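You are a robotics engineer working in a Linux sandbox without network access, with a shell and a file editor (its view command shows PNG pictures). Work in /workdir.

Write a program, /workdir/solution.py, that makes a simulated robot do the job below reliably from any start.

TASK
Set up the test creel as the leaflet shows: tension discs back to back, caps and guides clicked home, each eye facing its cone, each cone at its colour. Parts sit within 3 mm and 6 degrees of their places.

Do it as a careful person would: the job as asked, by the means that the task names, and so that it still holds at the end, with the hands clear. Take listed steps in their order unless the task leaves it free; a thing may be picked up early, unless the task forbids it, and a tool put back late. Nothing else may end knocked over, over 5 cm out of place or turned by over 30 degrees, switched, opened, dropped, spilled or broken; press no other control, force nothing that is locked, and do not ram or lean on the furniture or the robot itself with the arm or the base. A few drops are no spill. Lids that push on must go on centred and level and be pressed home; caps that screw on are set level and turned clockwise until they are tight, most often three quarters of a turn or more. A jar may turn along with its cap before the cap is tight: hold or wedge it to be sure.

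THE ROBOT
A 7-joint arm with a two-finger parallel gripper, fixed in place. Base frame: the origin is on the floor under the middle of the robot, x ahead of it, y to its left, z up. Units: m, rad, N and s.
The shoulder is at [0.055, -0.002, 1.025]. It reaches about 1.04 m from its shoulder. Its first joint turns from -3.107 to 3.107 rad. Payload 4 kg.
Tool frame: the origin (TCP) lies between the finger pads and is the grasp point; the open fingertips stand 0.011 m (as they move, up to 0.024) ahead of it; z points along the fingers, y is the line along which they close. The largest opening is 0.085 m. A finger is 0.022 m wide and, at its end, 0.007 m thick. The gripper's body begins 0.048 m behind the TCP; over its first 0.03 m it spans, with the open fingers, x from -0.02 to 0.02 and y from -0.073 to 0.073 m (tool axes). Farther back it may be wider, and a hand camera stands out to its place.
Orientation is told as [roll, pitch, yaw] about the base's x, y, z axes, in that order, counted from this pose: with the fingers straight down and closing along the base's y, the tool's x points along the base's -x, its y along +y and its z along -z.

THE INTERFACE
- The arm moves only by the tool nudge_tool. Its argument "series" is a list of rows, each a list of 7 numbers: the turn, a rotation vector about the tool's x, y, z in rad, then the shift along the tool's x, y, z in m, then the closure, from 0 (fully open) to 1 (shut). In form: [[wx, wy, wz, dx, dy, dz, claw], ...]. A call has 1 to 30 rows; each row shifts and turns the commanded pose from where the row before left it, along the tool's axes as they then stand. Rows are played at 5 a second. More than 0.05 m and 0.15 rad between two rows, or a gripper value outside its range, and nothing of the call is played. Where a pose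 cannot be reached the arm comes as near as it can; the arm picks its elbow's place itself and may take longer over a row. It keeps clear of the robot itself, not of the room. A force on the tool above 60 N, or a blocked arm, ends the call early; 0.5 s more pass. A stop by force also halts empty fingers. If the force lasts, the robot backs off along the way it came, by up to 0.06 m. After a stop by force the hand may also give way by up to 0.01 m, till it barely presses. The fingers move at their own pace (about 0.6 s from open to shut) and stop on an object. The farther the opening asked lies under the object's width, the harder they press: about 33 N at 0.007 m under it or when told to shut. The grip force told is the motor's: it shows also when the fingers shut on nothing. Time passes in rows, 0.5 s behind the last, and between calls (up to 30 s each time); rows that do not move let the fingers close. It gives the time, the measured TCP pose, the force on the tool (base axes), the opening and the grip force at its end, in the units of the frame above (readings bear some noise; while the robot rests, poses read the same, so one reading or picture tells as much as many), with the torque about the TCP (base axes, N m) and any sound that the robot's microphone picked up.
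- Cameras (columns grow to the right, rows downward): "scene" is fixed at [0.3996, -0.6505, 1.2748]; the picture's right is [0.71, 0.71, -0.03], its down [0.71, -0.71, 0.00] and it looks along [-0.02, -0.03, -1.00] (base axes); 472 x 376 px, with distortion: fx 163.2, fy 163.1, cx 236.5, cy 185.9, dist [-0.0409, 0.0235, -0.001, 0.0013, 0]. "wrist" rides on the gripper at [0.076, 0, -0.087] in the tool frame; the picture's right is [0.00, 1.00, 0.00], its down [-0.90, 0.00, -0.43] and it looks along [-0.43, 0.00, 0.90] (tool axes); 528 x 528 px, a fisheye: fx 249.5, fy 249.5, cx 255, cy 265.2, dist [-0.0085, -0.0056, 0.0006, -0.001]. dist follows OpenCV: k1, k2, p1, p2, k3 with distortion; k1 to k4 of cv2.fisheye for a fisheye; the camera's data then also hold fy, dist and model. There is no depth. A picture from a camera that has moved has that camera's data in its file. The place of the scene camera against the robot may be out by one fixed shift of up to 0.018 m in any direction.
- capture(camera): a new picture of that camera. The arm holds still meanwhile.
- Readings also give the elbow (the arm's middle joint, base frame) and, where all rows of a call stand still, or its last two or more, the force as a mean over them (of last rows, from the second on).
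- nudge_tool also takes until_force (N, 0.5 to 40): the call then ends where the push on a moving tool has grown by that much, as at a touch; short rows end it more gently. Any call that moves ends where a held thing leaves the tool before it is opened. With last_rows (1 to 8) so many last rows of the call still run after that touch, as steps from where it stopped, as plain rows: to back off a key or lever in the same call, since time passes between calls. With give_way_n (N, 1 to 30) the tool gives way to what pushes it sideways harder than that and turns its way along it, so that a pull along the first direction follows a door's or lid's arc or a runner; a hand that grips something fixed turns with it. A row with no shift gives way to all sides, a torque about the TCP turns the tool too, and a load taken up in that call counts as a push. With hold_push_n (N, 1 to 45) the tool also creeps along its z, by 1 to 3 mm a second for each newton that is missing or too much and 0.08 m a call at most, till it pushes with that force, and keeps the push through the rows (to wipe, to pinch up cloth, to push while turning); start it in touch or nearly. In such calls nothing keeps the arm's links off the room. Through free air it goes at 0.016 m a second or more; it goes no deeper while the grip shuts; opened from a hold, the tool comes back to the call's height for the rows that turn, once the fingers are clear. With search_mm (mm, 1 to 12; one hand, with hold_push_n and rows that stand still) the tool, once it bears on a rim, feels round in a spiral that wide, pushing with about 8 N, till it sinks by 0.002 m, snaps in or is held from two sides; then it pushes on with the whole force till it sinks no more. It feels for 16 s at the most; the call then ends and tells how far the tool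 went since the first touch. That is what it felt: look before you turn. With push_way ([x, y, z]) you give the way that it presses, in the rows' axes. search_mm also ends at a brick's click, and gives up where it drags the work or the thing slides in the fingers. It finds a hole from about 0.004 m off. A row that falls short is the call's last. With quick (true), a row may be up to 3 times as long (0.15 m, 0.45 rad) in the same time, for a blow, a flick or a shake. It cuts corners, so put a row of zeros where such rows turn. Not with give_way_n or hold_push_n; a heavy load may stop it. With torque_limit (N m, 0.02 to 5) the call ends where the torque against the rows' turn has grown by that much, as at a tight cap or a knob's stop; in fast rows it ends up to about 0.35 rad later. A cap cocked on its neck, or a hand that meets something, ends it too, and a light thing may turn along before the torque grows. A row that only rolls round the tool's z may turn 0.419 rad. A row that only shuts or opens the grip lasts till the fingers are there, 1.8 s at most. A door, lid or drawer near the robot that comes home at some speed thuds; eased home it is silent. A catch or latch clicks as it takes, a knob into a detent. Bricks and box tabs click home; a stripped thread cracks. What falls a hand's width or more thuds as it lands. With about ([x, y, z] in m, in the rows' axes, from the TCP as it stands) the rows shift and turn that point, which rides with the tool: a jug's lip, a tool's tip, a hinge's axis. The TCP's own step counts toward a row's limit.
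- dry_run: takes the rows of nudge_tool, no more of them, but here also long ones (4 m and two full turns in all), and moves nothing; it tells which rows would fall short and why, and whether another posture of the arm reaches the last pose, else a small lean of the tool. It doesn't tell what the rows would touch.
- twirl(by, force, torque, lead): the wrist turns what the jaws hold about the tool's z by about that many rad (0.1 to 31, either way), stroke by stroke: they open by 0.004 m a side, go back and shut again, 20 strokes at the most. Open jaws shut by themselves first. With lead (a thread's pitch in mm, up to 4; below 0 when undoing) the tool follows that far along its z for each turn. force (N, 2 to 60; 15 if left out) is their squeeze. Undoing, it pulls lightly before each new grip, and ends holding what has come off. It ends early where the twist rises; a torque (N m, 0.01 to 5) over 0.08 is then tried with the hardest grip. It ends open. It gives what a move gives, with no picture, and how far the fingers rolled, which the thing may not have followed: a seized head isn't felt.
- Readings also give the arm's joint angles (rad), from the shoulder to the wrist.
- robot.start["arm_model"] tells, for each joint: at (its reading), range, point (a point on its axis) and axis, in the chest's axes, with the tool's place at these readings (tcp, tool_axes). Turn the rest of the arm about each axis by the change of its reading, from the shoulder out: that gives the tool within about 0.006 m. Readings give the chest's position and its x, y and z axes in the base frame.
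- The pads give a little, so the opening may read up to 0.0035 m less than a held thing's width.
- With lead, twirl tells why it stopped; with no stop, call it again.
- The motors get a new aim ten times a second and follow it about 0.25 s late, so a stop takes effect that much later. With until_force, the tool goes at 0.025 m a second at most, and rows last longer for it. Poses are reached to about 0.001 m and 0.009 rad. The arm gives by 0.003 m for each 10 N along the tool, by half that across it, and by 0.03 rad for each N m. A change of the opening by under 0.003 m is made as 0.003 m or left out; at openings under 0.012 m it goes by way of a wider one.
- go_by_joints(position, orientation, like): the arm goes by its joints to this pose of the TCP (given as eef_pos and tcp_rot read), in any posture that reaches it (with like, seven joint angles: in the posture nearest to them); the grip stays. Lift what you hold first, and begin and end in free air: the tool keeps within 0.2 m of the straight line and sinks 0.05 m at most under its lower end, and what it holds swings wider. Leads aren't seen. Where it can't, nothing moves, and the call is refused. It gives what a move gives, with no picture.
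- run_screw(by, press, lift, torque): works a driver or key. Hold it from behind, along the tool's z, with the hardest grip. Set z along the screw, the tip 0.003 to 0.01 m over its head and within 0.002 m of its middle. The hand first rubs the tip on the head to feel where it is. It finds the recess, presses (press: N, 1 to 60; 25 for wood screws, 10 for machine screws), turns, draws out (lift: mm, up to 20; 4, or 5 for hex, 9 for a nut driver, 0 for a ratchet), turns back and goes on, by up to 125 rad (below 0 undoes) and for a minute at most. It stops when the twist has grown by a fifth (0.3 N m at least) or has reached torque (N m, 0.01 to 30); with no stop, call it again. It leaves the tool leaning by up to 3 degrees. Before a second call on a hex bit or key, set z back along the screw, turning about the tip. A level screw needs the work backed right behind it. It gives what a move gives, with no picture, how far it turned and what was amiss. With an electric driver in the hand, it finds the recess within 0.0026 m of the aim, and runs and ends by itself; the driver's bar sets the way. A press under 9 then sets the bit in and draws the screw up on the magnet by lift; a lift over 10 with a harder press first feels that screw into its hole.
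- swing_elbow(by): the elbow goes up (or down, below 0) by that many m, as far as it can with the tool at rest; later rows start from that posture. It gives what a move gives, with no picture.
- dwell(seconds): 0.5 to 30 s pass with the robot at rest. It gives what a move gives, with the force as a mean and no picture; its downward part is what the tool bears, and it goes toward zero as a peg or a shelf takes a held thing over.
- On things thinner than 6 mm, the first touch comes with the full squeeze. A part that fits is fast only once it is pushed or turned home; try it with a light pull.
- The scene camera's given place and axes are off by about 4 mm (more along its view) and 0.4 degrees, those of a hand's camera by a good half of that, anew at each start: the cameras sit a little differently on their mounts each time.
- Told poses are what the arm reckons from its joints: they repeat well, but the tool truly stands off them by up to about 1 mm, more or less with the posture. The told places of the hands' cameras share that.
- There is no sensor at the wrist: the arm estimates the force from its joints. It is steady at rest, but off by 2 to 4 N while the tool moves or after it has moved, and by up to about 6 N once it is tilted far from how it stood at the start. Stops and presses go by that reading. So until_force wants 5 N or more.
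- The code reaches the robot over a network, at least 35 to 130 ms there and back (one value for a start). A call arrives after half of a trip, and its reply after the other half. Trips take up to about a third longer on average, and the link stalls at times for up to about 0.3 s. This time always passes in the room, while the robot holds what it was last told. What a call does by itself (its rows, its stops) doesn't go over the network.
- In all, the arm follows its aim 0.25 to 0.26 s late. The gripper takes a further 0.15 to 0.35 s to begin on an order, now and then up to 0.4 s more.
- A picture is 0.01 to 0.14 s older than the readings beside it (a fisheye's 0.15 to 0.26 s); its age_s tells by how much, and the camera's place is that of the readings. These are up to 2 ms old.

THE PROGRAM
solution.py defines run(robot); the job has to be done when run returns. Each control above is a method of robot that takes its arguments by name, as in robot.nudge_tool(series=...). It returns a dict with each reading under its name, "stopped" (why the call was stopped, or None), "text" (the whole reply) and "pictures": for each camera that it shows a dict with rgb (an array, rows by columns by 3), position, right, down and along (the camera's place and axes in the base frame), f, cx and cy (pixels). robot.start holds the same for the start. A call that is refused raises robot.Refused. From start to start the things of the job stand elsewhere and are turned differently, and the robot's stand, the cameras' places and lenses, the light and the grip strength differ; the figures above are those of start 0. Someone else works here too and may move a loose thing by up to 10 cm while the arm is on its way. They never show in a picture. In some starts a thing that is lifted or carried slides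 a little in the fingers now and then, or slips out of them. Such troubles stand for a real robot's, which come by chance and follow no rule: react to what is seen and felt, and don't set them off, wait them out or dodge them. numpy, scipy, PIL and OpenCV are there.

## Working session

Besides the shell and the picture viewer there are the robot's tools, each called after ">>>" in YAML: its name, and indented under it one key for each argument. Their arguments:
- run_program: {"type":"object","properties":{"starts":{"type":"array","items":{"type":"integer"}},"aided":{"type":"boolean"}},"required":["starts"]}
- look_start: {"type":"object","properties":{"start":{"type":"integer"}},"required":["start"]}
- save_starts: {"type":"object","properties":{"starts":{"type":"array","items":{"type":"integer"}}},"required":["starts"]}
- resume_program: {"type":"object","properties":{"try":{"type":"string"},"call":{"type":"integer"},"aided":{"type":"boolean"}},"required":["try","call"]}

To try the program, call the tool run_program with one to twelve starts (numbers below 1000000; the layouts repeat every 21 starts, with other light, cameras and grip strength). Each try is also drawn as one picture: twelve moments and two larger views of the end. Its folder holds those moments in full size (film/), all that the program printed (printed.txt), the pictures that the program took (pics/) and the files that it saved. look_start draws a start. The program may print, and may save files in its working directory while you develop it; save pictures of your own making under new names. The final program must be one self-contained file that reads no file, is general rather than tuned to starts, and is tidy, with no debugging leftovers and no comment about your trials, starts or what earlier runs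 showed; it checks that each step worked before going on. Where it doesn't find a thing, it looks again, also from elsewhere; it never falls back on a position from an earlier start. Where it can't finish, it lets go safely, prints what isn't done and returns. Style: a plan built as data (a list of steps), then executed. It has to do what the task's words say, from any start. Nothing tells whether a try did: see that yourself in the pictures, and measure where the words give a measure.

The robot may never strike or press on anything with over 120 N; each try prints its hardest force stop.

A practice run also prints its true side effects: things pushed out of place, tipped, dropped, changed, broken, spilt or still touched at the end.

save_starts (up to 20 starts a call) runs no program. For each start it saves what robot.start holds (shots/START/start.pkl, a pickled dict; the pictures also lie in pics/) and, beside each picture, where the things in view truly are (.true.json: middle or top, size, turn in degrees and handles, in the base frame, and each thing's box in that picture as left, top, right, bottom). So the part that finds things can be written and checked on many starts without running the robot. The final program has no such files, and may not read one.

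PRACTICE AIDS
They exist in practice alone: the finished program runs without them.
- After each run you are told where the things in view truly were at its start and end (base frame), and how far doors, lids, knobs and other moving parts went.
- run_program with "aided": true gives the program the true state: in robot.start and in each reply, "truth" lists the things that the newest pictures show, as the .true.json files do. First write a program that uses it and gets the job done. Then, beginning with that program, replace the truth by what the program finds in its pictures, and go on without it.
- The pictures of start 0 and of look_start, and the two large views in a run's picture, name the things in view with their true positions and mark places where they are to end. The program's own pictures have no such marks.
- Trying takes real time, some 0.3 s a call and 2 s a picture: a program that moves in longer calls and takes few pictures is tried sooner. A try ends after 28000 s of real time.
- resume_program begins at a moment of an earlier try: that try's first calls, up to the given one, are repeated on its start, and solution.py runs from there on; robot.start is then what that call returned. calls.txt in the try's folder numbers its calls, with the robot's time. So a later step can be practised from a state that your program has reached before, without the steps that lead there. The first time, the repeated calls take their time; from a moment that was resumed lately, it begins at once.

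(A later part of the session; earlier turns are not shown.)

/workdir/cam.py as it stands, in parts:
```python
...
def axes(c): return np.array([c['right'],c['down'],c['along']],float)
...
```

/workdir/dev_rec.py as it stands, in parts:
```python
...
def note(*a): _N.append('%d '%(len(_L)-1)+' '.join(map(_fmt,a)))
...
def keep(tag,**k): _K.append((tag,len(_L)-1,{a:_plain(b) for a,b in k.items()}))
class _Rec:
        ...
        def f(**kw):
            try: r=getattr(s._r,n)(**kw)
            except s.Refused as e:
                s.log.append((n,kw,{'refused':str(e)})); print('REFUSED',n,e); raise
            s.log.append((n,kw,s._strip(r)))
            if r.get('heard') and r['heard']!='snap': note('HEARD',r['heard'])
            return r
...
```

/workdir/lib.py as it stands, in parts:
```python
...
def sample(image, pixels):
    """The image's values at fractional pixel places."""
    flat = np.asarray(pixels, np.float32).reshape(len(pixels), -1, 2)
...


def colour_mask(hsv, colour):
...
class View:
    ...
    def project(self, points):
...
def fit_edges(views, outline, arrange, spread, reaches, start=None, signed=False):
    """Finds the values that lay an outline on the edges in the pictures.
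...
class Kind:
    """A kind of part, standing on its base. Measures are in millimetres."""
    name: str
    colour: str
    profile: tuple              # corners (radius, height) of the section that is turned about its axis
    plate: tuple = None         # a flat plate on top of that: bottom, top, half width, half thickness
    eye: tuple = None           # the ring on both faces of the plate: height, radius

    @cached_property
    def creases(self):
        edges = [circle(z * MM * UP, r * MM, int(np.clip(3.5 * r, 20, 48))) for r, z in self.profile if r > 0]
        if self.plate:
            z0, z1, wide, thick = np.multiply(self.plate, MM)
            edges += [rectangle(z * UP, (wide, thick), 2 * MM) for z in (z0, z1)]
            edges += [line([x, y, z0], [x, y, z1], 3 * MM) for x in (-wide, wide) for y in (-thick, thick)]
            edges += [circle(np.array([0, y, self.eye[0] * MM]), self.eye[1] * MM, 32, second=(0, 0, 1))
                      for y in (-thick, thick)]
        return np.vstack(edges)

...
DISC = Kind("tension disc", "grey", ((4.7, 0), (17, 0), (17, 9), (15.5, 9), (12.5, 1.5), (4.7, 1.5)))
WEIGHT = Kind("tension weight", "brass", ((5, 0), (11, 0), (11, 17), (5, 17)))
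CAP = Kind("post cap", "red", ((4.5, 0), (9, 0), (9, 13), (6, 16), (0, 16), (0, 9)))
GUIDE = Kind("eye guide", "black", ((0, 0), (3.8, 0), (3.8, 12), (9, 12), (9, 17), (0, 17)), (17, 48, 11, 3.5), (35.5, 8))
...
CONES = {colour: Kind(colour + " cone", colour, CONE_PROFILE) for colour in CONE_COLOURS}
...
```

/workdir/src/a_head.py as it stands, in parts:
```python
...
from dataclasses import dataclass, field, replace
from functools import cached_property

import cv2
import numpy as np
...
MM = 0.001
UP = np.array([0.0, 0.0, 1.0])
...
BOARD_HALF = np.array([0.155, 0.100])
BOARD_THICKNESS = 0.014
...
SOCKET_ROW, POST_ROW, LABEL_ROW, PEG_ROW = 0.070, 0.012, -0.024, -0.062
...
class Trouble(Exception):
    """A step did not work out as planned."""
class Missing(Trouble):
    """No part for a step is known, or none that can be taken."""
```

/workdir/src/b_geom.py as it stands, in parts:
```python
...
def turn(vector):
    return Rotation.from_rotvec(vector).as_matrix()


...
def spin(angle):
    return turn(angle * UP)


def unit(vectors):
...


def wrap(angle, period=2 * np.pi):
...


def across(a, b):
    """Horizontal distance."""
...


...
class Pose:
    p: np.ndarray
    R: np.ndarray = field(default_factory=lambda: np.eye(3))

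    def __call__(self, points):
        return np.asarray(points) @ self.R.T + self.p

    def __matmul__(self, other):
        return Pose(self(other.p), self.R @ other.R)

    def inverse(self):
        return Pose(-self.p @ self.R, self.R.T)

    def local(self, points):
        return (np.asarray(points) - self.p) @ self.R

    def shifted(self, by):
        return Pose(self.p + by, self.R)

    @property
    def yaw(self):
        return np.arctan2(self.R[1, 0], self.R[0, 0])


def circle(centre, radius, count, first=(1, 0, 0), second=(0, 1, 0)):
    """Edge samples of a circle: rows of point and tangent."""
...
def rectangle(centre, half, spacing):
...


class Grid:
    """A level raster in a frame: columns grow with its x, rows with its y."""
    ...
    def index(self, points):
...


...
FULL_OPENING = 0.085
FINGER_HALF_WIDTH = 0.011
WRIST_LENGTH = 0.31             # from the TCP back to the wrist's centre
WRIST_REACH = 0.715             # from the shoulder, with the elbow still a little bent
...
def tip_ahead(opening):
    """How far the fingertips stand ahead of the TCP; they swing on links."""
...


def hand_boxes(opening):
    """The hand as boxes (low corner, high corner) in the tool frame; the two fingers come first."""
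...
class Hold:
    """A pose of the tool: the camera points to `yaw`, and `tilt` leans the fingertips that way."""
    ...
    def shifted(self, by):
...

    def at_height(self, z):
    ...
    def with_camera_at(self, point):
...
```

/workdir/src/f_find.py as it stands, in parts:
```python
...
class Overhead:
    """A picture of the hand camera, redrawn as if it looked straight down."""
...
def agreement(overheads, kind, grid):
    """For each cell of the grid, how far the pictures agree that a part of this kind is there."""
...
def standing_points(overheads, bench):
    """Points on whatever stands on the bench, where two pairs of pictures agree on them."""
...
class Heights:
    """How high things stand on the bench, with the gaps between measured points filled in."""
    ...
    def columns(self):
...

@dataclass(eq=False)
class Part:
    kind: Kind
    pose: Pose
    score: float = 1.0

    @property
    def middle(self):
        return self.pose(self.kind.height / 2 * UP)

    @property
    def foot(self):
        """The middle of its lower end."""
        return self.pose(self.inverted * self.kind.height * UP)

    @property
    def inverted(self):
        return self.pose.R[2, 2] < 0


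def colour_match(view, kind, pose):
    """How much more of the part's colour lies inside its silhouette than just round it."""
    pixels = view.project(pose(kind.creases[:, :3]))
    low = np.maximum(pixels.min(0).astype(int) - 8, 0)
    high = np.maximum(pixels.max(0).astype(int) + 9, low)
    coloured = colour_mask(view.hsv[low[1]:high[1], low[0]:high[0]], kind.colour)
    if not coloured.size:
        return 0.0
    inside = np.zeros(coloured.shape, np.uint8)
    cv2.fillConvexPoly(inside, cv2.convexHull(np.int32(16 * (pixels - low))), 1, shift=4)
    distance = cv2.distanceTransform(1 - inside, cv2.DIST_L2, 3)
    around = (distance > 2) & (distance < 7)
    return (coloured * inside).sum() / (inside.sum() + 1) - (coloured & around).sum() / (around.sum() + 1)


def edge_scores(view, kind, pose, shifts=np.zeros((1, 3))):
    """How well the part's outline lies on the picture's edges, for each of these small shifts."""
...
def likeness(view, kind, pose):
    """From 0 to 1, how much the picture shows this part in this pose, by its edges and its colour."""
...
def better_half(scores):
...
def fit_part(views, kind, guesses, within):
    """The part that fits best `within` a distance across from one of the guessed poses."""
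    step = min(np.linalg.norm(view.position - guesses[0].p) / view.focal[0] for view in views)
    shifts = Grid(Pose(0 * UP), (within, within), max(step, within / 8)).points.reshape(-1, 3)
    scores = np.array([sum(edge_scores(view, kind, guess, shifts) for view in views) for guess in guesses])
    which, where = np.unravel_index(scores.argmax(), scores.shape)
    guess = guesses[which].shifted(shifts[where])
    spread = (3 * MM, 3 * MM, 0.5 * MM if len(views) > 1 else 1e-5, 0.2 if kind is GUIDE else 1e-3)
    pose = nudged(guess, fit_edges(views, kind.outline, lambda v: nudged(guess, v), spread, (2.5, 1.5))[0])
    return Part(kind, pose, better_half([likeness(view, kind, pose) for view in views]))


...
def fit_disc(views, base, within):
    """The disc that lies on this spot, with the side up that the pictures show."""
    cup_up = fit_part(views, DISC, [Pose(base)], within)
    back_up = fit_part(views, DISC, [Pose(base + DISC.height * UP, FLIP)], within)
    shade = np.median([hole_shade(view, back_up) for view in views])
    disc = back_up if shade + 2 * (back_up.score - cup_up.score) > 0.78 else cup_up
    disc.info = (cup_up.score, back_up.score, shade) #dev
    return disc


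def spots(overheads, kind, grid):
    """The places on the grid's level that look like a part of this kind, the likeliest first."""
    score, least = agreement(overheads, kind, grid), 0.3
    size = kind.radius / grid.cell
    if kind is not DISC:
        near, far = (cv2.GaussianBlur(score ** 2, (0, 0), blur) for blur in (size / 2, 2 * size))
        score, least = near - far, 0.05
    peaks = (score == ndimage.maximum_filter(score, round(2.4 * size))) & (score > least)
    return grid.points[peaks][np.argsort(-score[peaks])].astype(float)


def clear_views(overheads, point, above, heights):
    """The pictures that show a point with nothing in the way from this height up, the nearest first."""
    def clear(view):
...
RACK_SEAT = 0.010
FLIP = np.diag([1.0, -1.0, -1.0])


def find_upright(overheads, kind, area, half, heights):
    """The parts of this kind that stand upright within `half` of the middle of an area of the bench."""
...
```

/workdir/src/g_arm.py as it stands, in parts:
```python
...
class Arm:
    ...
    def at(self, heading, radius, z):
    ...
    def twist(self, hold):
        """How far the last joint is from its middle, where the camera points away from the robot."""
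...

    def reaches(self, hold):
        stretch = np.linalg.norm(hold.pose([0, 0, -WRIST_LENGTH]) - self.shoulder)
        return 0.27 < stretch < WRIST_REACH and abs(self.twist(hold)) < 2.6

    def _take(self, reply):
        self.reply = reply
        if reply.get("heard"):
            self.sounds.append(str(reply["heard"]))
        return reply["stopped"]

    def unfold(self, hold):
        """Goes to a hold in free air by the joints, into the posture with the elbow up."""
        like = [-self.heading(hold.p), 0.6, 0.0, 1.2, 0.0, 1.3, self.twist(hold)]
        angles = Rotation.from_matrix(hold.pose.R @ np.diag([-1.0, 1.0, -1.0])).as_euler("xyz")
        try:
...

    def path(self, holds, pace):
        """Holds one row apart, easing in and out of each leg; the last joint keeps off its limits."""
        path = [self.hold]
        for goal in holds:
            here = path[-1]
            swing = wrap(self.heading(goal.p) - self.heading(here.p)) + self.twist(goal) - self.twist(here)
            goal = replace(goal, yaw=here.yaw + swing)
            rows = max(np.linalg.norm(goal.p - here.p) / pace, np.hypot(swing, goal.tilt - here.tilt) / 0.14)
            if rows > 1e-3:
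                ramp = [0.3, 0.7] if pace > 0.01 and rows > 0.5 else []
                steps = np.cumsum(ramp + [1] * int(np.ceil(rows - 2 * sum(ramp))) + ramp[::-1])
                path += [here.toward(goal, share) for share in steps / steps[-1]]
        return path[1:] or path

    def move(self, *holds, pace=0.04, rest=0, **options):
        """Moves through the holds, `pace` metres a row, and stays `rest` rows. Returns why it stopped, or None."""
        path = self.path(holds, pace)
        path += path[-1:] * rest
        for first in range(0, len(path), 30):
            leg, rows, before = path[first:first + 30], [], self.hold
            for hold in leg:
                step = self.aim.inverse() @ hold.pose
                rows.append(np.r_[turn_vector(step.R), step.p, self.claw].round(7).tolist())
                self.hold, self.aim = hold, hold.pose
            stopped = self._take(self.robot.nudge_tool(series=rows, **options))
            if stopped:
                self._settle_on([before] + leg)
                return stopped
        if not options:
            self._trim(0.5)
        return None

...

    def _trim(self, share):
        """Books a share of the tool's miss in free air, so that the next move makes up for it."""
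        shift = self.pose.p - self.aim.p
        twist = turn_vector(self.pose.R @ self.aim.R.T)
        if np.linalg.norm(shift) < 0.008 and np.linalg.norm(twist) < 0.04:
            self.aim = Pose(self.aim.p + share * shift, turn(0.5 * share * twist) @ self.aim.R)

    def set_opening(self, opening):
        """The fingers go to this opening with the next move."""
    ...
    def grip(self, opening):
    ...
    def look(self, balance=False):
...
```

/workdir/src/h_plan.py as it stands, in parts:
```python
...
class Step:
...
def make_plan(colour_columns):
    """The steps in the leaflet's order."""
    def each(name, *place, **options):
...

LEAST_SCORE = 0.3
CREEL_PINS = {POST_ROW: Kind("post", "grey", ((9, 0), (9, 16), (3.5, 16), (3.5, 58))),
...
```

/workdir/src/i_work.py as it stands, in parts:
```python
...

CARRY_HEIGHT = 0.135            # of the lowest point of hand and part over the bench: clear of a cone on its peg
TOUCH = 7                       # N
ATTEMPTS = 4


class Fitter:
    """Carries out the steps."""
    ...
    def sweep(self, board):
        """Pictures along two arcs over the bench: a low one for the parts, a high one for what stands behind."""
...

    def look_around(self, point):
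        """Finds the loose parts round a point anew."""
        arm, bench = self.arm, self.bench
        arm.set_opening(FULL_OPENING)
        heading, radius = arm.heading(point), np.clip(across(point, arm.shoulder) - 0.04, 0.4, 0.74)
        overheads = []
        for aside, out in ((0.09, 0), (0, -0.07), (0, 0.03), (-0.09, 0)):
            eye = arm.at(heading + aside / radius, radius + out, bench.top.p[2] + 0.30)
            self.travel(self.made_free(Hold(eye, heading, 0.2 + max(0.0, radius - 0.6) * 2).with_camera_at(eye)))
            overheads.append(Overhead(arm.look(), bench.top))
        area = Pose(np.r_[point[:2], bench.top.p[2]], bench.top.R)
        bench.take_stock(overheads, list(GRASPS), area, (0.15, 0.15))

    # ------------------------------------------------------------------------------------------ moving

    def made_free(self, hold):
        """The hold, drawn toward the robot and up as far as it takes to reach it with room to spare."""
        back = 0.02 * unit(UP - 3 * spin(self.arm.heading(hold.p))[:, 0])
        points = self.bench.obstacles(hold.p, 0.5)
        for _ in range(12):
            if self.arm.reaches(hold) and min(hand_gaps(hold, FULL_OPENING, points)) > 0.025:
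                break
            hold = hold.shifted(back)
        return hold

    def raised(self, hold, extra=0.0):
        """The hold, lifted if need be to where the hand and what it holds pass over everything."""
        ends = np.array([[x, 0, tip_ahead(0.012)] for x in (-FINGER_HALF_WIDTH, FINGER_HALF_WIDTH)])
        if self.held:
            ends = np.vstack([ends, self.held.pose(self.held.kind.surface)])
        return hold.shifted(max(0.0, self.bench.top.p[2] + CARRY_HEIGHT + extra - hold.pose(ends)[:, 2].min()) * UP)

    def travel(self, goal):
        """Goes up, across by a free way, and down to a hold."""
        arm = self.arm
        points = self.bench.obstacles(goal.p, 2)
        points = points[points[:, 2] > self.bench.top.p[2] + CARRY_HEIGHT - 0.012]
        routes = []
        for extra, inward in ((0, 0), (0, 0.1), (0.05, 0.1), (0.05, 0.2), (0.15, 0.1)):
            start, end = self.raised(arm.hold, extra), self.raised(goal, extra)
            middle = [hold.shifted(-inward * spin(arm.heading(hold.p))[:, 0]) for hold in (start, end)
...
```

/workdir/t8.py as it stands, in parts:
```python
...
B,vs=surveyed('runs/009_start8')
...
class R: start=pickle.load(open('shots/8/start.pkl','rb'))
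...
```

View /workdir/v/a.png

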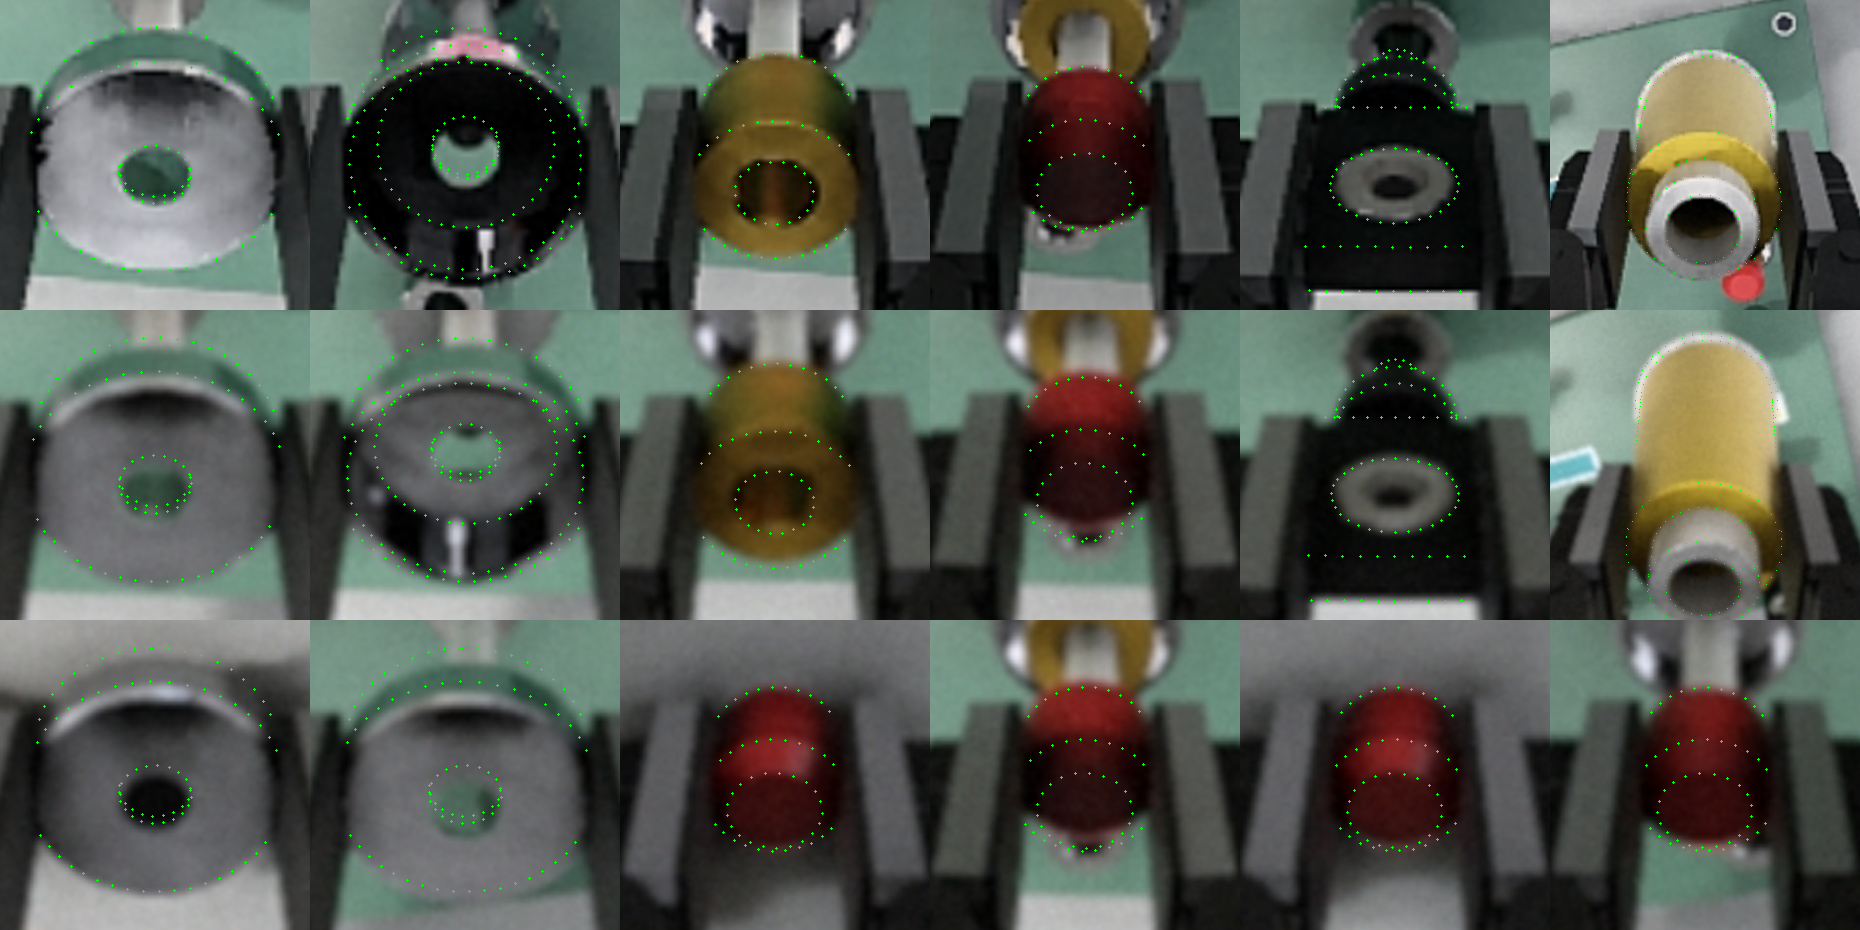

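```bash
cd /workdir && python3 - <<'E'
s=open('/workdir/src/f_find.py').read()
i=s.index("@dataclass(eq=False)\nclass Part"); j=s.index("def colour_match")
s=s[:i]+'''@dataclass(eq=False)
class Part:
    kind: Kind
    pose: Pose
    score: float = 1.0

    @property
    def middle(self):
        return self.pose(self.kind.height / 2 * UP)

    @property
    def surface(self):
        return self.pose(self.kind.surface)

    @property
    def level(self):
        """Whether it stands on one of its ends."""
        return abs(self.pose.R[2, 2]) > 0.99

    def moved(self, shift, twist):
        """Its pose after a shift and a turn about its middle."""
        return Pose(self.middle + shift, turn(twist)) @ self.pose.shifted(-self.middle)


def flipped(kind, pose):
    """The pose of a part that fills the same space the other way up."""
    return pose @ Pose(kind.height * UP, np.diag([1.0, -1.0, -1.0]))


def resting(kind, rotation, spot):
    """The pose of a part, turned so, that rests on the spot's level with its middle over the spot."""
    middle = rotation @ (kind.height / 2 * UP)
    return Pose(spot - np.r_[middle[:2], (kind.surface @ rotation[2]).min()], rotation)


'''+s[j:]
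s=s.replace("[Pose(base + DISC.height * UP, FLIP)]","[flipped(DISC, Pose(base))]").replace("FLIP = np.diag([1.0, -1.0, -1.0])\n","")
s=s.replace("0.2 if kind is GUIDE else 1e-3)","1e-3 if Part(kind, guess).level and kind is not GUIDE else 0.2)")
s+='''def refit(views, part, reaches=(3, 1.5)):
    """The part, fitted to several pictures with its whole pose free."""
    values, _ = fit_edges(views, part.kind.outline, lambda v: part.moved(v[:3], v[3:]), (3 * MM,) * 3 + (0.1,) * 3, reaches)
    pose = part.moved(values[:3], values[3:])
    return Part(part.kind, pose, better_half([likeness(view, part.kind, pose) for view in views]))


def attitudes(kind):
    """Turns that cover the ways in which a fallen part may lie."""
    leans = {GUIDE: range(54, 130, 15), WEIGHT: range(0, 91, 15)}.get(kind, range(0, 181, 15))
    return [spin(way) @ turn([lean, 0, 0]) @ spin(roll) for lean in np.radians(leans)
            for way in np.linspace(0, 2 * np.pi, max(1, round(24 * np.sin(lean))), endpoint=False)
            for roll in ((0, np.pi / 2) if kind is GUIDE else (0,))]


def fit_fallen(views, kind, spot):
    """The part that lies near this spot, whichever way."""
    guesses = [resting(kind, rotation, spot) for rotation in attitudes(kind)]
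    if kind is not DISC:
        within = 4 * MM + kind.height / 3
        shifts = Grid(Pose(0 * UP), (within, within), within / 7).points.reshape(-1, 3)
        inner = 0.9 * kind.surface[::3] + 0.05 * kind.height * UP
        fill = np.zeros((len(guesses), len(shifts)))
        for view in views:
            mask = cv2.GaussianBlur(np.float32(colour_mask(view.hsv, kind.colour)), (0, 0), 2)
            moves = view.project(spot + shifts) - view.project(spot)
            fill += [sample(mask, view.project(guess(inner)) + moves[:, None]).mean(1) for guess in guesses]
        guesses = [guess.shifted(shifts[best]) for guess, best in zip(guesses, fill.argmax(1))]
        guesses = sorted(guesses, key=lambda pose: -sum(colour_match(view, kind, pose) for view in views))
        guesses = guesses[:6 if kind.height > 0.06 else 30 if kind is GUIDE else 150]
    shifts = Grid(Pose(0 * UP), (3.6 * MM, 3.6 * MM), 1.2 * MM).points.reshape(-1, 3)
    scores = np.array([sum(edge_scores(view, kind, guess, shifts) for view in views[:3]) for guess in guesses])
    reaches = (10, 6, 3, 1.5) if kind.height > 0.06 else (3, 2, 1.5)
    fits = [refit(views, Part(kind, guesses[i].shifted(shifts[scores[i].argmax()])), reaches)
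            for i in np.argsort(-scores.max(1))[:5]]
    return max(fits, key=lambda part: part.score)


def find_fallen(overheads, kind, area, half, heights, possible):
    """Parts of this kind, lying any way on the area's level, at the few likeliest spots that are `possible`."""
    level, found = DISC.height if kind is DISC else 0.8 * kind.radius, []
    for spot in spots(overheads, kind, Grid(area.shifted(level * UP), half, 2 * MM), 0.5):
        views = possible(spot) and clear_views(overheads, spot, spot[2] + 0.12, heights)
        if views and len(views) >= 2 and len(found) < 3:
            found.append(fit_fallen(views[:4], kind, spot - level * UP))
    return found


'''
s=s.replace("def spots(overheads, kind, grid):","def spots(overheads, kind, grid, strictness=1.0):").replace("(score > least)","(score > strictness * least)")
open('/workdir/src/f_find.py','w').write(s)

s=open('/workdir/src/h_plan.py').read()
i=s.index("LEAST_SCORE = 0.3")
s=s[:i]+'''STOCK = {**{kind: 1 for kind in CONES.values()}, WEIGHT: 3, CAP: 3, GUIDE: 3, DISC: 6}
LEAST_SCORE = 0.3
CREEL_PINS = {POST_ROW: Kind("post", "grey", ((9, 0), (9, 16), (3.5, 16), (3.5, 58))),
              SOCKET_ROW: Kind("socket", "grey", ((9, 0), (9, 14))),
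              PEG_ROW: Kind("peg", "grey", ((5.5, 0), (5.5, 65)))}


class Bench:
    """What is known to stand where."""

    def __init__(self, board):
        self.board, self.top = board, board.shifted(-BOARD_THICKNESS * UP)
        self.loose, self.seated = [], {}
        self.heights, self.clutter = None, np.zeros((0, 3))
        self.bare_spots = []                # places that are known to be on the bench
        rim = rectangle(np.zeros(3), BOARD_HALF, 3 * MM)[:, :3]
        face = Grid(Pose(0 * UP), BOARD_HALF, 7 * MM).points.reshape(-1, 3)
        pins = [pin.surface + [x, y, 0] for y, pin in CREEL_PINS.items() for x in COLUMNS]
        self.creel = board(np.vstack([rim, rim - 7 * MM * UP, face, *pins]))

    def seat(self, step):
        """The middle of the seated part's lower end, with the creel's axes."""
        return self.board @ Pose(np.array([step.column, step.row, step.seat]))

    def parts(self):
        return [*self.loose, *self.seated.values()]

    def lacks(self, kind):
        return STOCK[kind] - sum(part.kind is kind for part in self.parts())

    def off_creel(self, points):
        """How far points lie outside the creel's edge."""
        return (np.abs(self.board.local(points)[..., :2]) - BOARD_HALF).max(-1)

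    def vacant(self, point):
        pins = self.board([[x, y, 0] for x in COLUMNS for y in CREEL_PINS])
        return across(pins, point).min() > 0.012 and all(
            across(point, part.middle) > part.kind.radius + 5 * MM for part in self.parts())

    def admit(self, found):
        """Takes the best of these finds into the stock, as far as parts of their kind are lacking."""
        for part in sorted(found, key=lambda each: -each.score):
            if part.score > LEAST_SCORE and self.lacks(part.kind) and self.vacant(part.middle):
                self.loose.append(part)

    def survey(self, overheads):
        """Finds the parts as they are laid out, and maps whatever else stands about."""
        points, half = standing_points(overheads, self.top), (0.62, 0.42)
        self.heights, self.loose = Heights(points, self.top), []
        self.admit(part for kind in STOCK if self.lacks(kind)
                   for part in find_upright(overheads, kind, self.top, half, self.heights)
                   if self.off_creel(part.middle) > 0)
        self.find_lacking(overheads, self.top, half)
        self.bare_spots += [np.r_[part.middle[:2], self.top.p[2]] for part in self.loose]
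        unknown = self.off_creel(points) > 4 * MM
        for part in self.loose:
            unknown &= cKDTree(part.surface).query(points)[0] > 0.018
        rack = Grid(self.top.shifted(RACK_SEAT * UP), half, 4 * MM)
        wooden = ndimage.binary_opening(agreement(overheads, Kind("rack", "wood", ()), rack) > 0.5, iterations=2)
        self.heights = Heights(points[unknown], self.top)
        self.clutter = np.vstack([self.heights.columns(), rack.points[wooden]])

    def find_lacking(self, overheads, area, half):
        """Looks in an area, on the bench and on the creel, for the parts whose place is not known."""
        for kind in filter(self.lacks, STOCK):
            found = [part for part in find_upright(overheads, kind, area, half, self.heights)
                     if self.off_creel(part.middle) > 0]
            for rise, side in ((0, 1), (BOARD_THICKNESS, -1)):
                found += find_fallen(overheads, kind, area.shifted(rise * UP), half, self.heights,
                                     lambda spot: side * self.off_creel(spot) > -0.01 and self.vacant(spot))
            note('found', kind.name, [(p.middle * 1e3, int(np.degrees(np.arccos(p.pose.R[2, 2].clip(-1, 1)))), p.score) for p in sorted(found, key=lambda p: -p.score)[:4]]) #dev
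            self.admit(found)

    def update(self, overheads, point):
        """Checks the stock round a point against new pictures."""
        for part in [part for part in self.loose if across(part.middle, point) < 0.16]:
            views = clear_views(overheads, part.middle, part.middle[2] + 0.08, self.heights)
            if len(views) >= 2:
                seen = fit_part(views, part.kind, [part.pose], 3 * MM) if part.level else refit(views, part)
                if seen.score < 0.6 * part.score:
                    note('gone', part.kind.name, part.middle * 1e3, part.score, seen.score) #dev
                    self.loose.remove(part)
                else:
                    part.pose = seen.pose
        self.find_lacking(overheads, Pose(np.r_[point[:2], self.top.p[2]], self.top.R), (0.2, 0.2))

    def obstacles(self, near, within, without=None):
        points = np.vstack([self.clutter, self.creel, *(part.surface for part in self.parts() if part is not without)])
        return points[across(points, near) < within]


# ---------------------------------------------------------------------------------------------------- grasps

PLAY = 0.012                    # the open fingers are this much wider than the part

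# For each kind: how high over its lower end the fingertips come when it stands, the point of its axis that they
# take when it lies, and its width there.
GRIPS = {DISC: [(0.0015, 0.0045, 0.034)], WEIGHT: [(0.004, 0.0085, 0.022)], CAP: [(0.002, 0.008, 0.018)],
         GUIDE: [(0.022, 0.034, 0.022)],
         **{kind: [(0.068, 0.072, 0.0355), (0.0935, 0.105, 0.021)] for kind in CONES.values()}}


def hand_gaps(hold, opening, points):
    """The least distance of these points from the fingers, and from the rest of the hand."""
    local = hold.pose.local(points).astype(np.float32)
    local = local[(np.abs(local - [0.02, 0, -0.17]) < [0.115, 0.105, 0.225]).all(1)]
    gaps = [np.maximum(low - local, local - high).max(1).min(initial=0.03) for low, high in hand_boxes(opening)]
    return min(gaps[:4]), min(gaps[4:])


def hand_lows(hold, opening):
    """The height of the lowest point of the fingers, and of the rest of the hand."""
    lows = hold.p[2] + (hand_boxes(opening) * hold.pose.R[2]).min(1).sum(1)
    return lows[:4].min(), lows[4:].min()


@dataclass(frozen=True, eq=False)
class Grasp:
    """The point `anchor` up a part's axis lies at `pad` in the tool frame. With the part upright, the hand has `tilt`."""
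    anchor: float
    pad: tuple
    width: float
    tilt: float

    def hold(self, frame, yaw):
        """The hold on a part whose lower end and axis are the frame's origin and z."""
        lean = np.arctan2(frame.R[:, 2] @ spin(yaw)[:, 0], frame.R[2, 2])
        hold = Hold(frame(self.anchor * UP), yaw, wrap(self.tilt - lean))
        return replace(hold, p=hold.pose(np.negative(self.pad)))


def grasp_options(kind, frame, floor):
    """Ways to take a part: a penalty, the grasp, and the yaws of the hand that fit it (None if all do)."""
    axis = frame.R[:, 2]
    lean, way = np.arccos(np.clip(axis[2], -1, 1)), np.arctan2(axis[1], axis[0])
    for rank, (bite, anchor, width) in enumerate(GRIPS[kind]):
        for tilt in sorted(np.arange(-0.72, 1.0, 0.08), key=abs):
            sin, cos, tip = np.sin(tilt), np.cos(tilt), tip_ahead(width)
            if abs(axis[2]) > 0.99:
                edge = bite + FINGER_HALF_WIDTH * (1 - abs(sin)) * abs(sin)
                grasp = Grasp(edge if axis[2] > 0 else kind.height - edge, (-FINGER_HALF_WIDTH * sin, 0, tip), width,
                              tilt if axis[2] > 0 else wrap(tilt + np.pi))
                yield 2 * rank, grasp, frame.yaw + np.array([-0.5, 0.5]) * np.pi if kind is GUIDE else None
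            else:
                room = (frame(anchor * UP)[2] - floor - 1.5 * MM - FINGER_HALF_WIDTH * abs(sin)) / cos
                for depth, side in product({min(room, 0.012), min(room, 0.005)} if room > 0.002 else (), (1, -1)):
                    grasp = Grasp(anchor, (0, 0, tip - depth), width, wrap(tilt + side * lean))
                    yield 2 * rank + 150 * (0.012 - depth), grasp, [way + (side < 0) * np.pi]


'''
open('/workdir/src/h_plan.py','w').write(s)
s=open('/workdir/src/a_head.py').read()
s=s.replace("from functools import cached_property\n","from functools import cached_property\nfrom itertools import product\n")
open('/workdir/src/a_head.py','w').write(s)

s=open('/workdir/src/g_arm.py').read()
i=s.index("    def reaches"); j=s.index("    def _take")
s=s[:i]+'''    def reaches(self, hold):
        """Whether the wrist gets there, and need not bend too far, with the elbow more or less up."""
        pose = hold.pose
        wrist = pose([0, 0, -WRIST_LENGTH]) - self.shoulder
        stretch, along = np.linalg.norm(wrist), unit(wrist)
        if not 0.28 < stretch < WRIST_REACH:
            return False
        cosine = (stretch ** 2 + FOREARM ** 2 - UPPER_ARM ** 2) / (2 * stretch * FOREARM)
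        up, aside = unit(UP - along[2] * along), unit(np.cross(UP, along))
        swivel = np.array([[-0.6], [0.0], [0.6]])
        forearms = cosine * along - np.sqrt(1 - cosine ** 2) * (np.cos(swivel) * up + np.sin(swivel) * aside)
        return (forearms @ pose.R[:, 2]).max() > np.cos(WRIST_BEND)

'''+s[j:]
s=s.replace('''    def _trim(self''','''    def relax(self):
        """Takes the load off the tool by asking for the pose that it is in."""
        self.move(replace(self.hold, p=self.pose.p), pace=0.01, trim=False)

    def feel_in(self):
        """Pushes down lightly and feels round for the way in."""
        self.move(rest=3, hold_push_n=8, search_mm=5, push_way=(-UP @ self.aim.R).tolist())
        self.hold, self.aim = replace(self.hold, p=self.pose.p), self.pose

    def _trim(self''').replace("rest=0, **options):","rest=0, trim=True, **options):").replace("if not options:","if trim and not options:")
open('/workdir/src/g_arm.py','w').write(s)
s=open('/workdir/src/b_geom.py').read()
s=s.replace("WRIST_LENGTH =","UPPER_ARM, FOREARM = 0.421, 0.314\nWRIST_BEND = 1.9                # rad\nWRIST_LENGTH =")
open('/workdir/src/b_geom.py','w').write(s)

s=open('/workdir/src/i_work.py').read()
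i=s.index("    def look_around")
s=s[:i]+'''    def look_around(self, point):
        """Takes stock anew round a point."""
        arm, bench = self.arm, self.bench
        self.travel(self.raised(arm.hold, CLEAR_HEIGHT))
        arm.set_opening(FULL_OPENING)
        heading, radius = arm.heading(point), np.clip(across(point, arm.shoulder) - 0.02, 0.4, 0.78)
        overheads = []
        for aside, out in ((0.085, 0), (0, -0.08), (0, 0.04), (-0.085, 0)):
            eye = arm.at(heading + aside / radius, radius + out, bench.top.p[2] + 0.23)
            hold = Hold(eye, heading, max(0.0, radius + out - 0.7) * 3).with_camera_at(eye)
            self.travel(self.made_free(self.raised(hold, CLEAR_HEIGHT)))
            overheads.append(Overhead(arm.look(), bench.top))
        keep('around', point=point, loose=bench.loose, seated=list(bench.seated.values())) #dev
        bench.update(overheads, point)
        keep('updated', loose=bench.loose) #dev

    def search(self, kind, point):
        """Looks for a lost part: round the point where it was last, then all over the bench."""
        bench, known = self.bench, list(self.bench.loose)
        self.look_around(point)
        if bench.lacks(kind):
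            self.travel(Hold(bench.board.p + 0.2 * UP, self.arm.heading(bench.board.p)))
            bench.survey([Overhead(view, bench.top) for view in self.sweep(bench.board)])
        for part in [part for part in bench.loose if part not in known and not part.level]:
            if across(part.middle, point) > 0.07:
                self.look_around(part.middle)

    # ------------------------------------------------------------------------------------------ moving

    def made_free(self, hold):
        """The hold, drawn toward the robot and up as far as it takes to reach it with room to spare."""
        back = 0.02 * unit(UP - 3 * spin(self.arm.heading(hold.p))[:, 0])
        points = self.bench.obstacles(hold.p, 0.5)
        for _ in range(12):
            if self.arm.reaches(hold) and min(hand_gaps(hold, FULL_OPENING, points)) > 0.02:
                break
            hold = hold.shifted(back)
        return hold

    def raised(self, hold, height):
        """The hold, lifted if need be till the hand and what it holds are this high over the bench."""
        low = min(hand_lows(hold, self.arm.opening))
        if self.held:
            low = min(low, hold.pose(self.held.surface)[:, 2].min())
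        return hold.shifted(max(0.0, self.bench.top.p[2] + height - low) * UP)

    def room(self, hold, points):
        gap = min(hand_gaps(hold, max(self.arm.opening, self.arm.asked_opening), points))
        if self.held:
            local = (hold.pose @ self.held.pose).local(points) - self.held.kind.height / 2 * UP
            beside = np.maximum(across(local, UP) - self.held.kind.radius, np.abs(local[:, 2]) - self.held.kind.height / 2)
            gap = beside.min(initial=gap)
        return gap

    def travel(self, goal):
        """Goes up, across by a free way, and down to a hold."""
        arm, routes = self.arm, []
        points = self.bench.obstacles(goal.p, 2)
        points = points[points[:, 2] > self.bench.top.p[2] + 0.06]
        ways = [(CLEAR_HEIGHT + extra, inward) for extra, inward in ((0, 0), (0, 0.1), (0.05, 0.1), (0.05, 0.2), (0.15, 0.1))]
        for height, inward in [(CARRY_HEIGHT, 0)] * bool(self.held) + ways:
            start, end = self.raised(arm.hold, height), self.raised(goal, height)
            middle = [hold.shifted(-inward * spin(arm.heading(hold.p))[:, 0]) for hold in (start, end) if inward]
            route = [start, *filter(arm.reaches, middle), end]
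            room = min(self.room(hold, points) for hold in arm.path(route, 0.025, start))
            routes.append((min(room, 0.014), -len(routes), route))
            if room >= 0.014:
                break
        if len(routes) > 2: note('routes', [r[0] * 1e3 for r in routes]) #dev
        stopped = arm.move(*max(routes)[2], goal, pace=0.03 if self.held else 0.04, rest=2)
        if stopped:
            raise Trouble(stopped)
        if np.linalg.norm(arm.pose.p - goal.p) > 0.008:
            raise Trouble("the arm does not get there")

    def settle(self, hold):
        """Works the tool onto a hold in free air more closely than one move does."""
        for _ in range(3):
            self.arm.move(hold, pace=0.01, rest=1)
            if across(self.arm.pose.p, hold.p) < 0.45 * MM:
                break

    def lower(self, hold, pace=0.005, force=TOUCH):
        """Goes down to a hold, or till the hand meets something. Returns how far it stays above."""
        self.arm.move(hold, pace=pace, until_force=force)
        return self.arm.pose.p[2] - hold.p[2]

    # ------------------------------------------------------------------------------------------ choosing holds

    def awkwardness(self, hold, width, points):
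        """What speaks against working in this hold; infinite if it is out of reach or the hand would hit something."""
        arm = self.arm
        clear_of_bench = hand_lows(hold, width)[1] - self.bench.top.p[2]
        if clear_of_bench < 0.005 or not (arm.reaches(hold) and arm.reaches(hold.shifted(CLEAR_HEIGHT * UP))):
            return np.inf
        fingers, body = np.min([hand_gaps(hold, opening, points) for opening in (width, width + PLAY)], axis=0)
        if fingers < 0.001 or body < 0.003:
            return np.inf
        return (3 * abs(hold.tilt) + 0.3 * abs(arm.twist(hold)) + 0.1 * arm.twist(hold) ** 4
                + 3 * (1 - min(fingers / 0.008, 1)) ** 2 + 4 * (1 - min(body, clear_of_bench, 0.025) / 0.025) ** 2)

    def easiest(self, holds, width, points):
        """The least awkward of these holds, after its awkwardness."""
        return min(((self.awkwardness(hold, width, points), hold) for hold in holds), key=first)

    def all_yaws(self, point):
        return self.arm.heading(point) + np.radians(np.arange(-150, 151, 10))

    def hold_at_seat(self, step, grasp, points):
        """The cost of seating a part in this grasp, the hold with the part seated, and how much higher to let go."""
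        seat = self.bench.seat(step)
        yaws = seat.yaw + np.array([-0.5, 0.5]) * np.pi if step.kind is GUIDE else self.all_yaws(seat.p)
        own = across(points, seat.p) < DISC.radius + MM
        stack = points[own & (across(points, seat.p) > grasp.width / 2 - MM), 2].max(initial=0)
        early = max(0.0, stack + MM - hand_lows(grasp.hold(seat, 0), grasp.width)[0])
        for rise in np.arange(early, step.entry - step.seat - 0.005, 0.012):
            cost, hold = self.easiest([grasp.hold(seat.shifted(rise * UP), yaw) for yaw in yaws], grasp.width, points[~own])
            if cost < np.inf:
                return cost + 50 * rise, hold.shifted(-rise * UP), rise
        return np.inf, None, None

    def hold_on_bench(self, kind, grasp, lean, without=None):
        """The cost of setting a part down on a bare spot with its axis leaning so, and the hold for it."""
        bench, options = self.bench, [(np.inf, None)]
        for spot in bench.bare_spots:
            points = bench.obstacles(spot, 0.35, without)
            if across(points, spot).min(initial=1) > kind.radius + 0.015:
                frames = {yaw: resting(kind, spin(yaw) @ turn([0, lean, 0]), spot) for yaw in self.all_yaws(spot)[::3]}
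                cost, hold = self.easiest([grasp.hold(frame, yaw) for yaw, frame in frames.items()], grasp.width, points)
                options.append((cost + 10 * abs(bench.board.local(spot)[1]), hold))
        return min(options, key=first)

    def choose(self, part, step):
        """The cheapest way to get this part to the step's seat, or else to turn it toward that."""
        bench = self.bench
        around_part = bench.obstacles(part.middle, 0.35, without=part)
        around_seat = bench.obstacles(bench.seat(step).p, 0.35, without=part)
        frames = [part.pose, flipped(part.kind, part.pose)]
        best = Choice(np.inf)
        for frame in frames if part.kind is WEIGHT else [frames[step.inverted]]:
            for penalty, grasp, yaws in grasp_options(part.kind, frame, part.surface[:, 2].min()):
                holds = [grasp.hold(frame, yaw) for yaw in (self.all_yaws(part.middle) if yaws is None else yaws)]
                direct, lean = -0.8 < grasp.tilt < 1.6, np.copysign(np.pi / 2, grasp.tilt)
                if not direct and (frame.R[2, 2] > -0.5 or abs(grasp.tilt - lean) > 1):
                    continue
                penalty += 0 if direct else 30
                if penalty + 3 * abs(holds[0].tilt) + 3 * direct * abs(grasp.tilt) >= best.cost:
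                    continue
                cost, pick = self.easiest(holds, grasp.width, around_part)
                if cost + penalty < best.cost:
                    more, *end = (self.hold_at_seat(step, grasp, around_seat) if direct
                                  else self.hold_on_bench(part.kind, grasp, lean, part))
                    best = min(best, Choice(penalty + cost + more, part, grasp, direct, pick, *end), key=first)
        return best

    # ------------------------------------------------------------------------------------------ one step

    def best_choice(self, step):
        def uprightness(part):
            return abs(part.pose.R[2, 2]) if part.kind is WEIGHT else part.pose.R[2, 2] * (-1) ** step.inverted

        parts = [part for part in self.bench.loose if part.kind is step.kind]
        in_the_way = [part for part in parts if self.bench.off_creel(part.middle) < 0]
        for group in (in_the_way, [part for part in parts if uprightness(part) > -0.5], parts):
            choice = min([Choice(np.inf), *(self.choose(part, step) for part in group)], key=first)
            if choice.part:
                return choice
        raise Missing(f"no {step.kind.name} is to be had")

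    def pick(self, choice):
        """Looks at the part from close by, and takes it."""
        arm, part, grasp = self.arm, choice.part, choice.grasp
        hover = (part.surface[:, 2].max() - hand_lows(choice.pick, grasp.width)[0] + 0.012) * UP
        arm.set_opening(grasp.width + PLAY)
        self.travel(choice.pick.shifted(hover))
        view = arm.look()
        seen = fit_part([view], part.kind, [part.pose], 5 * MM)
        if part.kind is DISC and part.level:
            seen = fit_disc([view], part.middle - DISC.height / 2 * UP, 4 * MM)
        note('seen', part.middle * 1e3, part.score, (seen.middle - part.middle) * 1e3, seen.score, getattr(seen, 'info', ''), 'cost', choice.cost, 'tilt', choice.pick.tilt, choice.end.tilt, 'twist', arm.twist(arm.hold), arm.twist(choice.end), 'w', grasp.width * 1e3) #dev
        keep('seen', part=seen) #dev
        if seen.score < 0.5 * part.score:
            self.bench.loose.remove(part)
            raise Lost(f"the {part.kind.name} is no longer where it was", part.middle)
        if seen.pose.R[:, 2] @ part.pose.R[:, 2] < 0:
            part.pose = seen.pose
            raise Trouble("the disc lies the other way up")
        change = seen.pose @ part.pose.inverse()
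        if part.level and part.kind is not GUIDE:
            change = Pose(seen.middle - part.middle)
        hold, part.pose = Hold(change(choice.pick.p), choice.pick.yaw + change.yaw, choice.pick.tilt), seen.pose
        self.settle(hold.shifted(hover))
        self.bench.loose.remove(part)
        if self.lower(hold) > 0.003 and self.lower(hold, 0.002) > 0.003:
            raise Lost("the fingers met something on their way down", part.middle)
        arm.grip(0.0)
        note('grip', arm.opening * 1e3, arm.reply['finger_force'], hold.pose.local(arm.pose.p) * 1e3) #dev
        if abs(arm.opening - grasp.width + 0.001) > 0.004:
            arm.grip(grasp.width + PLAY)
            raise Lost("the fingers did not close on the part", part.middle)
        held = Part(part.kind, arm.pose.inverse() @ part.pose)
        axis = held.pose.R[:, 2]
        self.held = Part(part.kind, held.moved([0, -held.middle[1], 0], np.cross(axis, axis * [1, 0, 1])))
        arm.look(); keep('gripped', part=self.held) #dev

    def carry(self, hold):
        """Lifts the held part and takes it to a hold."""
        arm, width = self.arm, self.arm.opening
        try:
            if arm.move(arm.hold.shifted(0.02 * UP), pace=0.008):
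                raise Trouble("the part does not come up")
            self.travel(hold)
        finally:
            if arm.opening < min(width / 2, 0.01):
                self.held = None
                self.robot.dwell(seconds=3)
                raise Lost("the part slipped out of the fingers", arm.pose.p)

    def check_grip(self, view):
        """Measures how the part sits in the fingers now."""
        held = self.held
        shifts = Grid(Pose(0 * UP, view.tool.R @ turn([np.pi / 2, 0, 0])), (0.008, 0.012), 0.0005).points.reshape(-1, 3) #dev
        sc = np.array([edge_scores(view, held.kind, view.tool @ held.moved(0, [0, a, 0]), shifts) for a in np.arange(-0.3, 0.31, 0.1)]) #dev
        a, b = np.unravel_index(sc.argmax(), sc.shape) #dev
        note('in hand', edge_scores(view, held.kind, view.tool @ held.pose)[0], sc.max(), shifts[b] @ view.tool.R * 1e3, a - 3, self.arm.opening * 1e3) #dev
        keep('inhand', part=self.held) #dev

    def let_go(self, width, rise):
        """Opens the fingers and lifts them off."""
        self.arm.grip(width + PLAY)
        self.held = None
        self.arm.move(self.arm.hold.shifted(rise * UP), pace=0.015, rest=2)

    def set_down(self, hold, width):
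        """Puts the held part down on the bench."""
        part = Part(self.held.kind, hold.pose @ self.held.pose, 0.6)
        drop = (self.bench.top.p[2] - part.surface[:, 2].min()) * UP
        self.carry(hold.shifted(drop + 0.012 * UP))
        self.lower(hold.shifted(drop - MM * UP), 0.002)
        self.let_go(width, 0.05)
        self.bench.loose.append(replace(part, pose=part.pose.shifted(drop)))
        return part.middle

    def press(self, limit, reach):
        """Presses down till something clicks, harder each time. Returns whether it did."""
        arm, start = self.arm, self.arm.hold
        arm.sounds.clear()
        for force in range(limit % 15 + 15, limit + 1, 15):
            self.lower(start.shifted(-(reach + GIVE * force) * UP), 0.002, min(force, 40))
            note('press', force, (arm.pose.p - start.p) * 1e3, arm.force, arm.sounds, bool(arm.reply['stopped'])) #dev
            arm.relax()
            if arm.sounds or arm.pose.p[2] < start.p[2] - reach:
                break
        return "snap" in arm.sounds

    def mount(self, step, choice):
        """Carries the held part to its place, threads it and lets go."""
        arm, bench, seat = self.arm, self.bench, self.bench.seat(step)
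        middle = seat(step.kind.height / 2 * UP)
        home = choice.end.shifted(middle - choice.end.pose(self.held.middle))
        entry = step.entry - step.seat
        self.carry(home.shifted((entry + 0.006) * UP))
        self.check_grip(arm.look())
        self.settle(home.shifted((entry + 0.003) * UP))
        threaded = max(entry - 0.008, 0.002)
        miss = self.lower(home.shifted(threaded * UP), 0.002)
        note('thread', across(arm.pose.p, home.p) * 1e3, miss * 1e3, arm.force) #dev
        if miss > 0.003:
            arm.feel_in()
            note('SEARCH', arm.reply['text'][:200], (arm.pose.p - home.p) * 1e3) #dev
            home = arm.hold.at_height(home.p[2])
        miss = self.lower(home.shifted(choice.early * UP))
        note('down', miss * 1e3, arm.force) #dev
        if miss + choice.early > entry - 0.004:
            raise Trouble("the part does not go on")
        clicked = step.clicks and self.press(40 if step.kind is GUIDE else 18, 0.003)
        top = max(bench.board.p[2] + step.entry, middle[2] + step.kind.height / 2)
        self.let_go(choice.grasp.width, top + 0.012 - hand_lows(arm.hold, choice.grasp.width)[0])
        if step.clicks and not clicked:
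            self.press_home(step)
        pose = flipped(step.kind, seat) if step.inverted else seat
        seen = fit_part([arm.look()], step.kind, [pose], 3 * MM)
        note('seated', pose.local(seen.pose.p) * 1e3, np.degrees(wrap(seen.pose.yaw - pose.yaw)), seen.score, 'elbow', arm.reply['elbow'][2], 't', arm.reply['time_s']) #dev
        keep('seated', part=seen) #dev
        bench.seated[step] = Part(step.kind, pose)

    def press_home(self, step):
        """Presses a part that sits on its seat with the shut fingertips."""
        arm, seat = self.arm, self.bench.seat(step)
        tips = Hold(seat((step.kind.height + tip_ahead(0)) * UP), seat.yaw - np.pi / 2)
        arm.set_opening(0.0)
        self.travel(tips.shifted(0.008 * UP))
        self.lower(tips.shifted(0.001 * UP), 0.002)
        clicked = self.press(55, 0.004)
        arm.move(tips.shifted(0.015 * UP), pace=0.01)
        arm.grip(0.04)
        if not clicked:
            raise Trouble("the part does not click home")

    def carry_out(self, step):
        note('==', step.name) #dev
        for _ in range(ATTEMPTS):
            try:
                choice = self.best_choice(step)
                self.pick(choice)
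                if choice.direct:
                    return self.mount(step, choice)
                self.search(step.kind, self.set_down(choice.end, choice.grasp.width))
            except Lost as lost:
                print(f"{step.name}: {lost.args[0]}; looking for it")
                note('LOST', lost.args[0], lost.args[1] * 1e3) #dev
                self.search(step.kind, lost.args[1])
            except Missing:
                raise
            except Trouble as trouble:
                print(f"{step.name}: {trouble}")
                note('TROUBLE', trouble) #dev
                self.arm.look() #dev
                if self.held:
                    raise
        raise Trouble("it failed too often")


def run(robot):
    fitter = Fitter(robot)
    plan = make_plan(fitter.survey())
    for step in plan:
        try:
            fitter.carry_out(step)
        except Trouble as trouble:
            print('FAILED', step.name, trouble)
            fitter.let_go(0.04, 0.05)
'''
s=s.replace('''CARRY_HEIGHT = 0.135            # of the lowest point of hand and part over the bench: clear of a cone on its peg
TOUCH = 7                       # N
ATTEMPTS = 4
''','''CLEAR_HEIGHT = 0.135            # over the bench: clear of a cone on its peg
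CARRY_HEIGHT = 0.096            # clear of posts, caps and empty pegs
TOUCH = 7                       # N
GIVE = 0.7 * MM                 # of the arm, for each newton
ATTEMPTS = 7

first = itemgetter(0)


class Choice(NamedTuple):
    """How to move a part: from the hold `pick` to the hold `end`, which is on its seat if `direct`."""
    cost: float
    part: Part = None
    grasp: Grasp = None
    direct: bool = True
    pick: Hold = None
    end: Hold = None
    early: float = 0.0          # the fingers let go this far above the seat
''')
open('/workdir/src/i_work.py','w').write(s)
s=open('/workdir/src/a_head.py').read()
s=s.replace("from itertools import product\n","from itertools import product\nfrom operator import itemgetter\nfrom typing import NamedTuple\n")
s+='''class Lost(Trouble):
    """A part is not where it should be. The second argument is where it was last."""


'''
open('/workdir/src/a_head.py','w').write(s)
s=open('/workdir/src/g_arm.py').read()
s=s.replace("def path(self, holds, pace):","def path(self, holds, pace, start):").replace("path = [self.hold]","path = [start]").replace("self.path(holds, pace)","self.path(holds, pace, self.hold)")
s=s.replace('''    @property
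    def force''','''    @property
    def asked_opening(self):
        return FULL_OPENING * (1 - self.claw)

    @property
    def force''')
open('/workdir/src/g_arm.py','w').write(s)
s=open('/workdir/src/b_geom.py').read()
s=s.replace('''    @property
    def pose(self):
        return Pose(self.p, spin''','''    @cached_property
    def pose(self):
        return Pose(self.p, spin''').replace("return Rotation.from_rotvec(vector).as_matrix()","return cv2.Rodrigues(np.asarray(vector, float))[0]")
open('/workdir/src/b_geom.py','w').write(s)
s=open('t8.py').read()
i=s.index("    p=max(")
s=s[:i]+'''    t=time.time(); c=f.best_choice(s); p=c.part
    print(s.name,round(c.cost,2),round(across(p.middle,f.arm.shoulder),2),c.grasp.width,np.round([c.pick.tilt,f.arm.twist(c.pick),f.arm.twist(c.end),c.early*1e3],2),round(time.time()-t,1))
    if s.column==0:
      for lean in (np.pi/2,np.pi):
        o=[];t=time.time()
        for a in np.arange(0,6.2,np.pi/4)[:8 if lean<2 else 1]:
          q=Part(s.kind,resting(s.kind,spin(a+B.yaw)@turn([lean+np.pi*s.inverted+.15*(s.kind is GUIDE),0,0]),b.top([.22,.1,0]) if s.kind.name!='tension disc' else b.top([0,.15,0])))
          c=f.choose(q,s); o.append('%.0f:%.1f %.1f/%.1f %.1f'%(c.cost,c.pick.tilt,f.arm.twist(c.pick),c.end.tilt,f.arm.twist(c.end)) if c.part else 'none')
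        print('    ',o,round(time.time()-t,1))
    b.loose.remove(p); b.seated[s]=Part(s.kind,b.seat(s))
'''
open('t8.py','w').write(s)
E
./build.sh dev_rec.py; OMP_NUM_THREADS=1 python3 t8.py
```

```text
Traceback (most recent call last):
  File "/workdir/t8.py", line 1, in <module>
    from dv import *
  File "/workdir/dv.py", line 48, in <module>
    KINDS={k.name:k for k in GRASPS}
                             ^^^^^^
NameError: name 'GRASPS' is not defined. Did you mean: 'GRIPS'?
```

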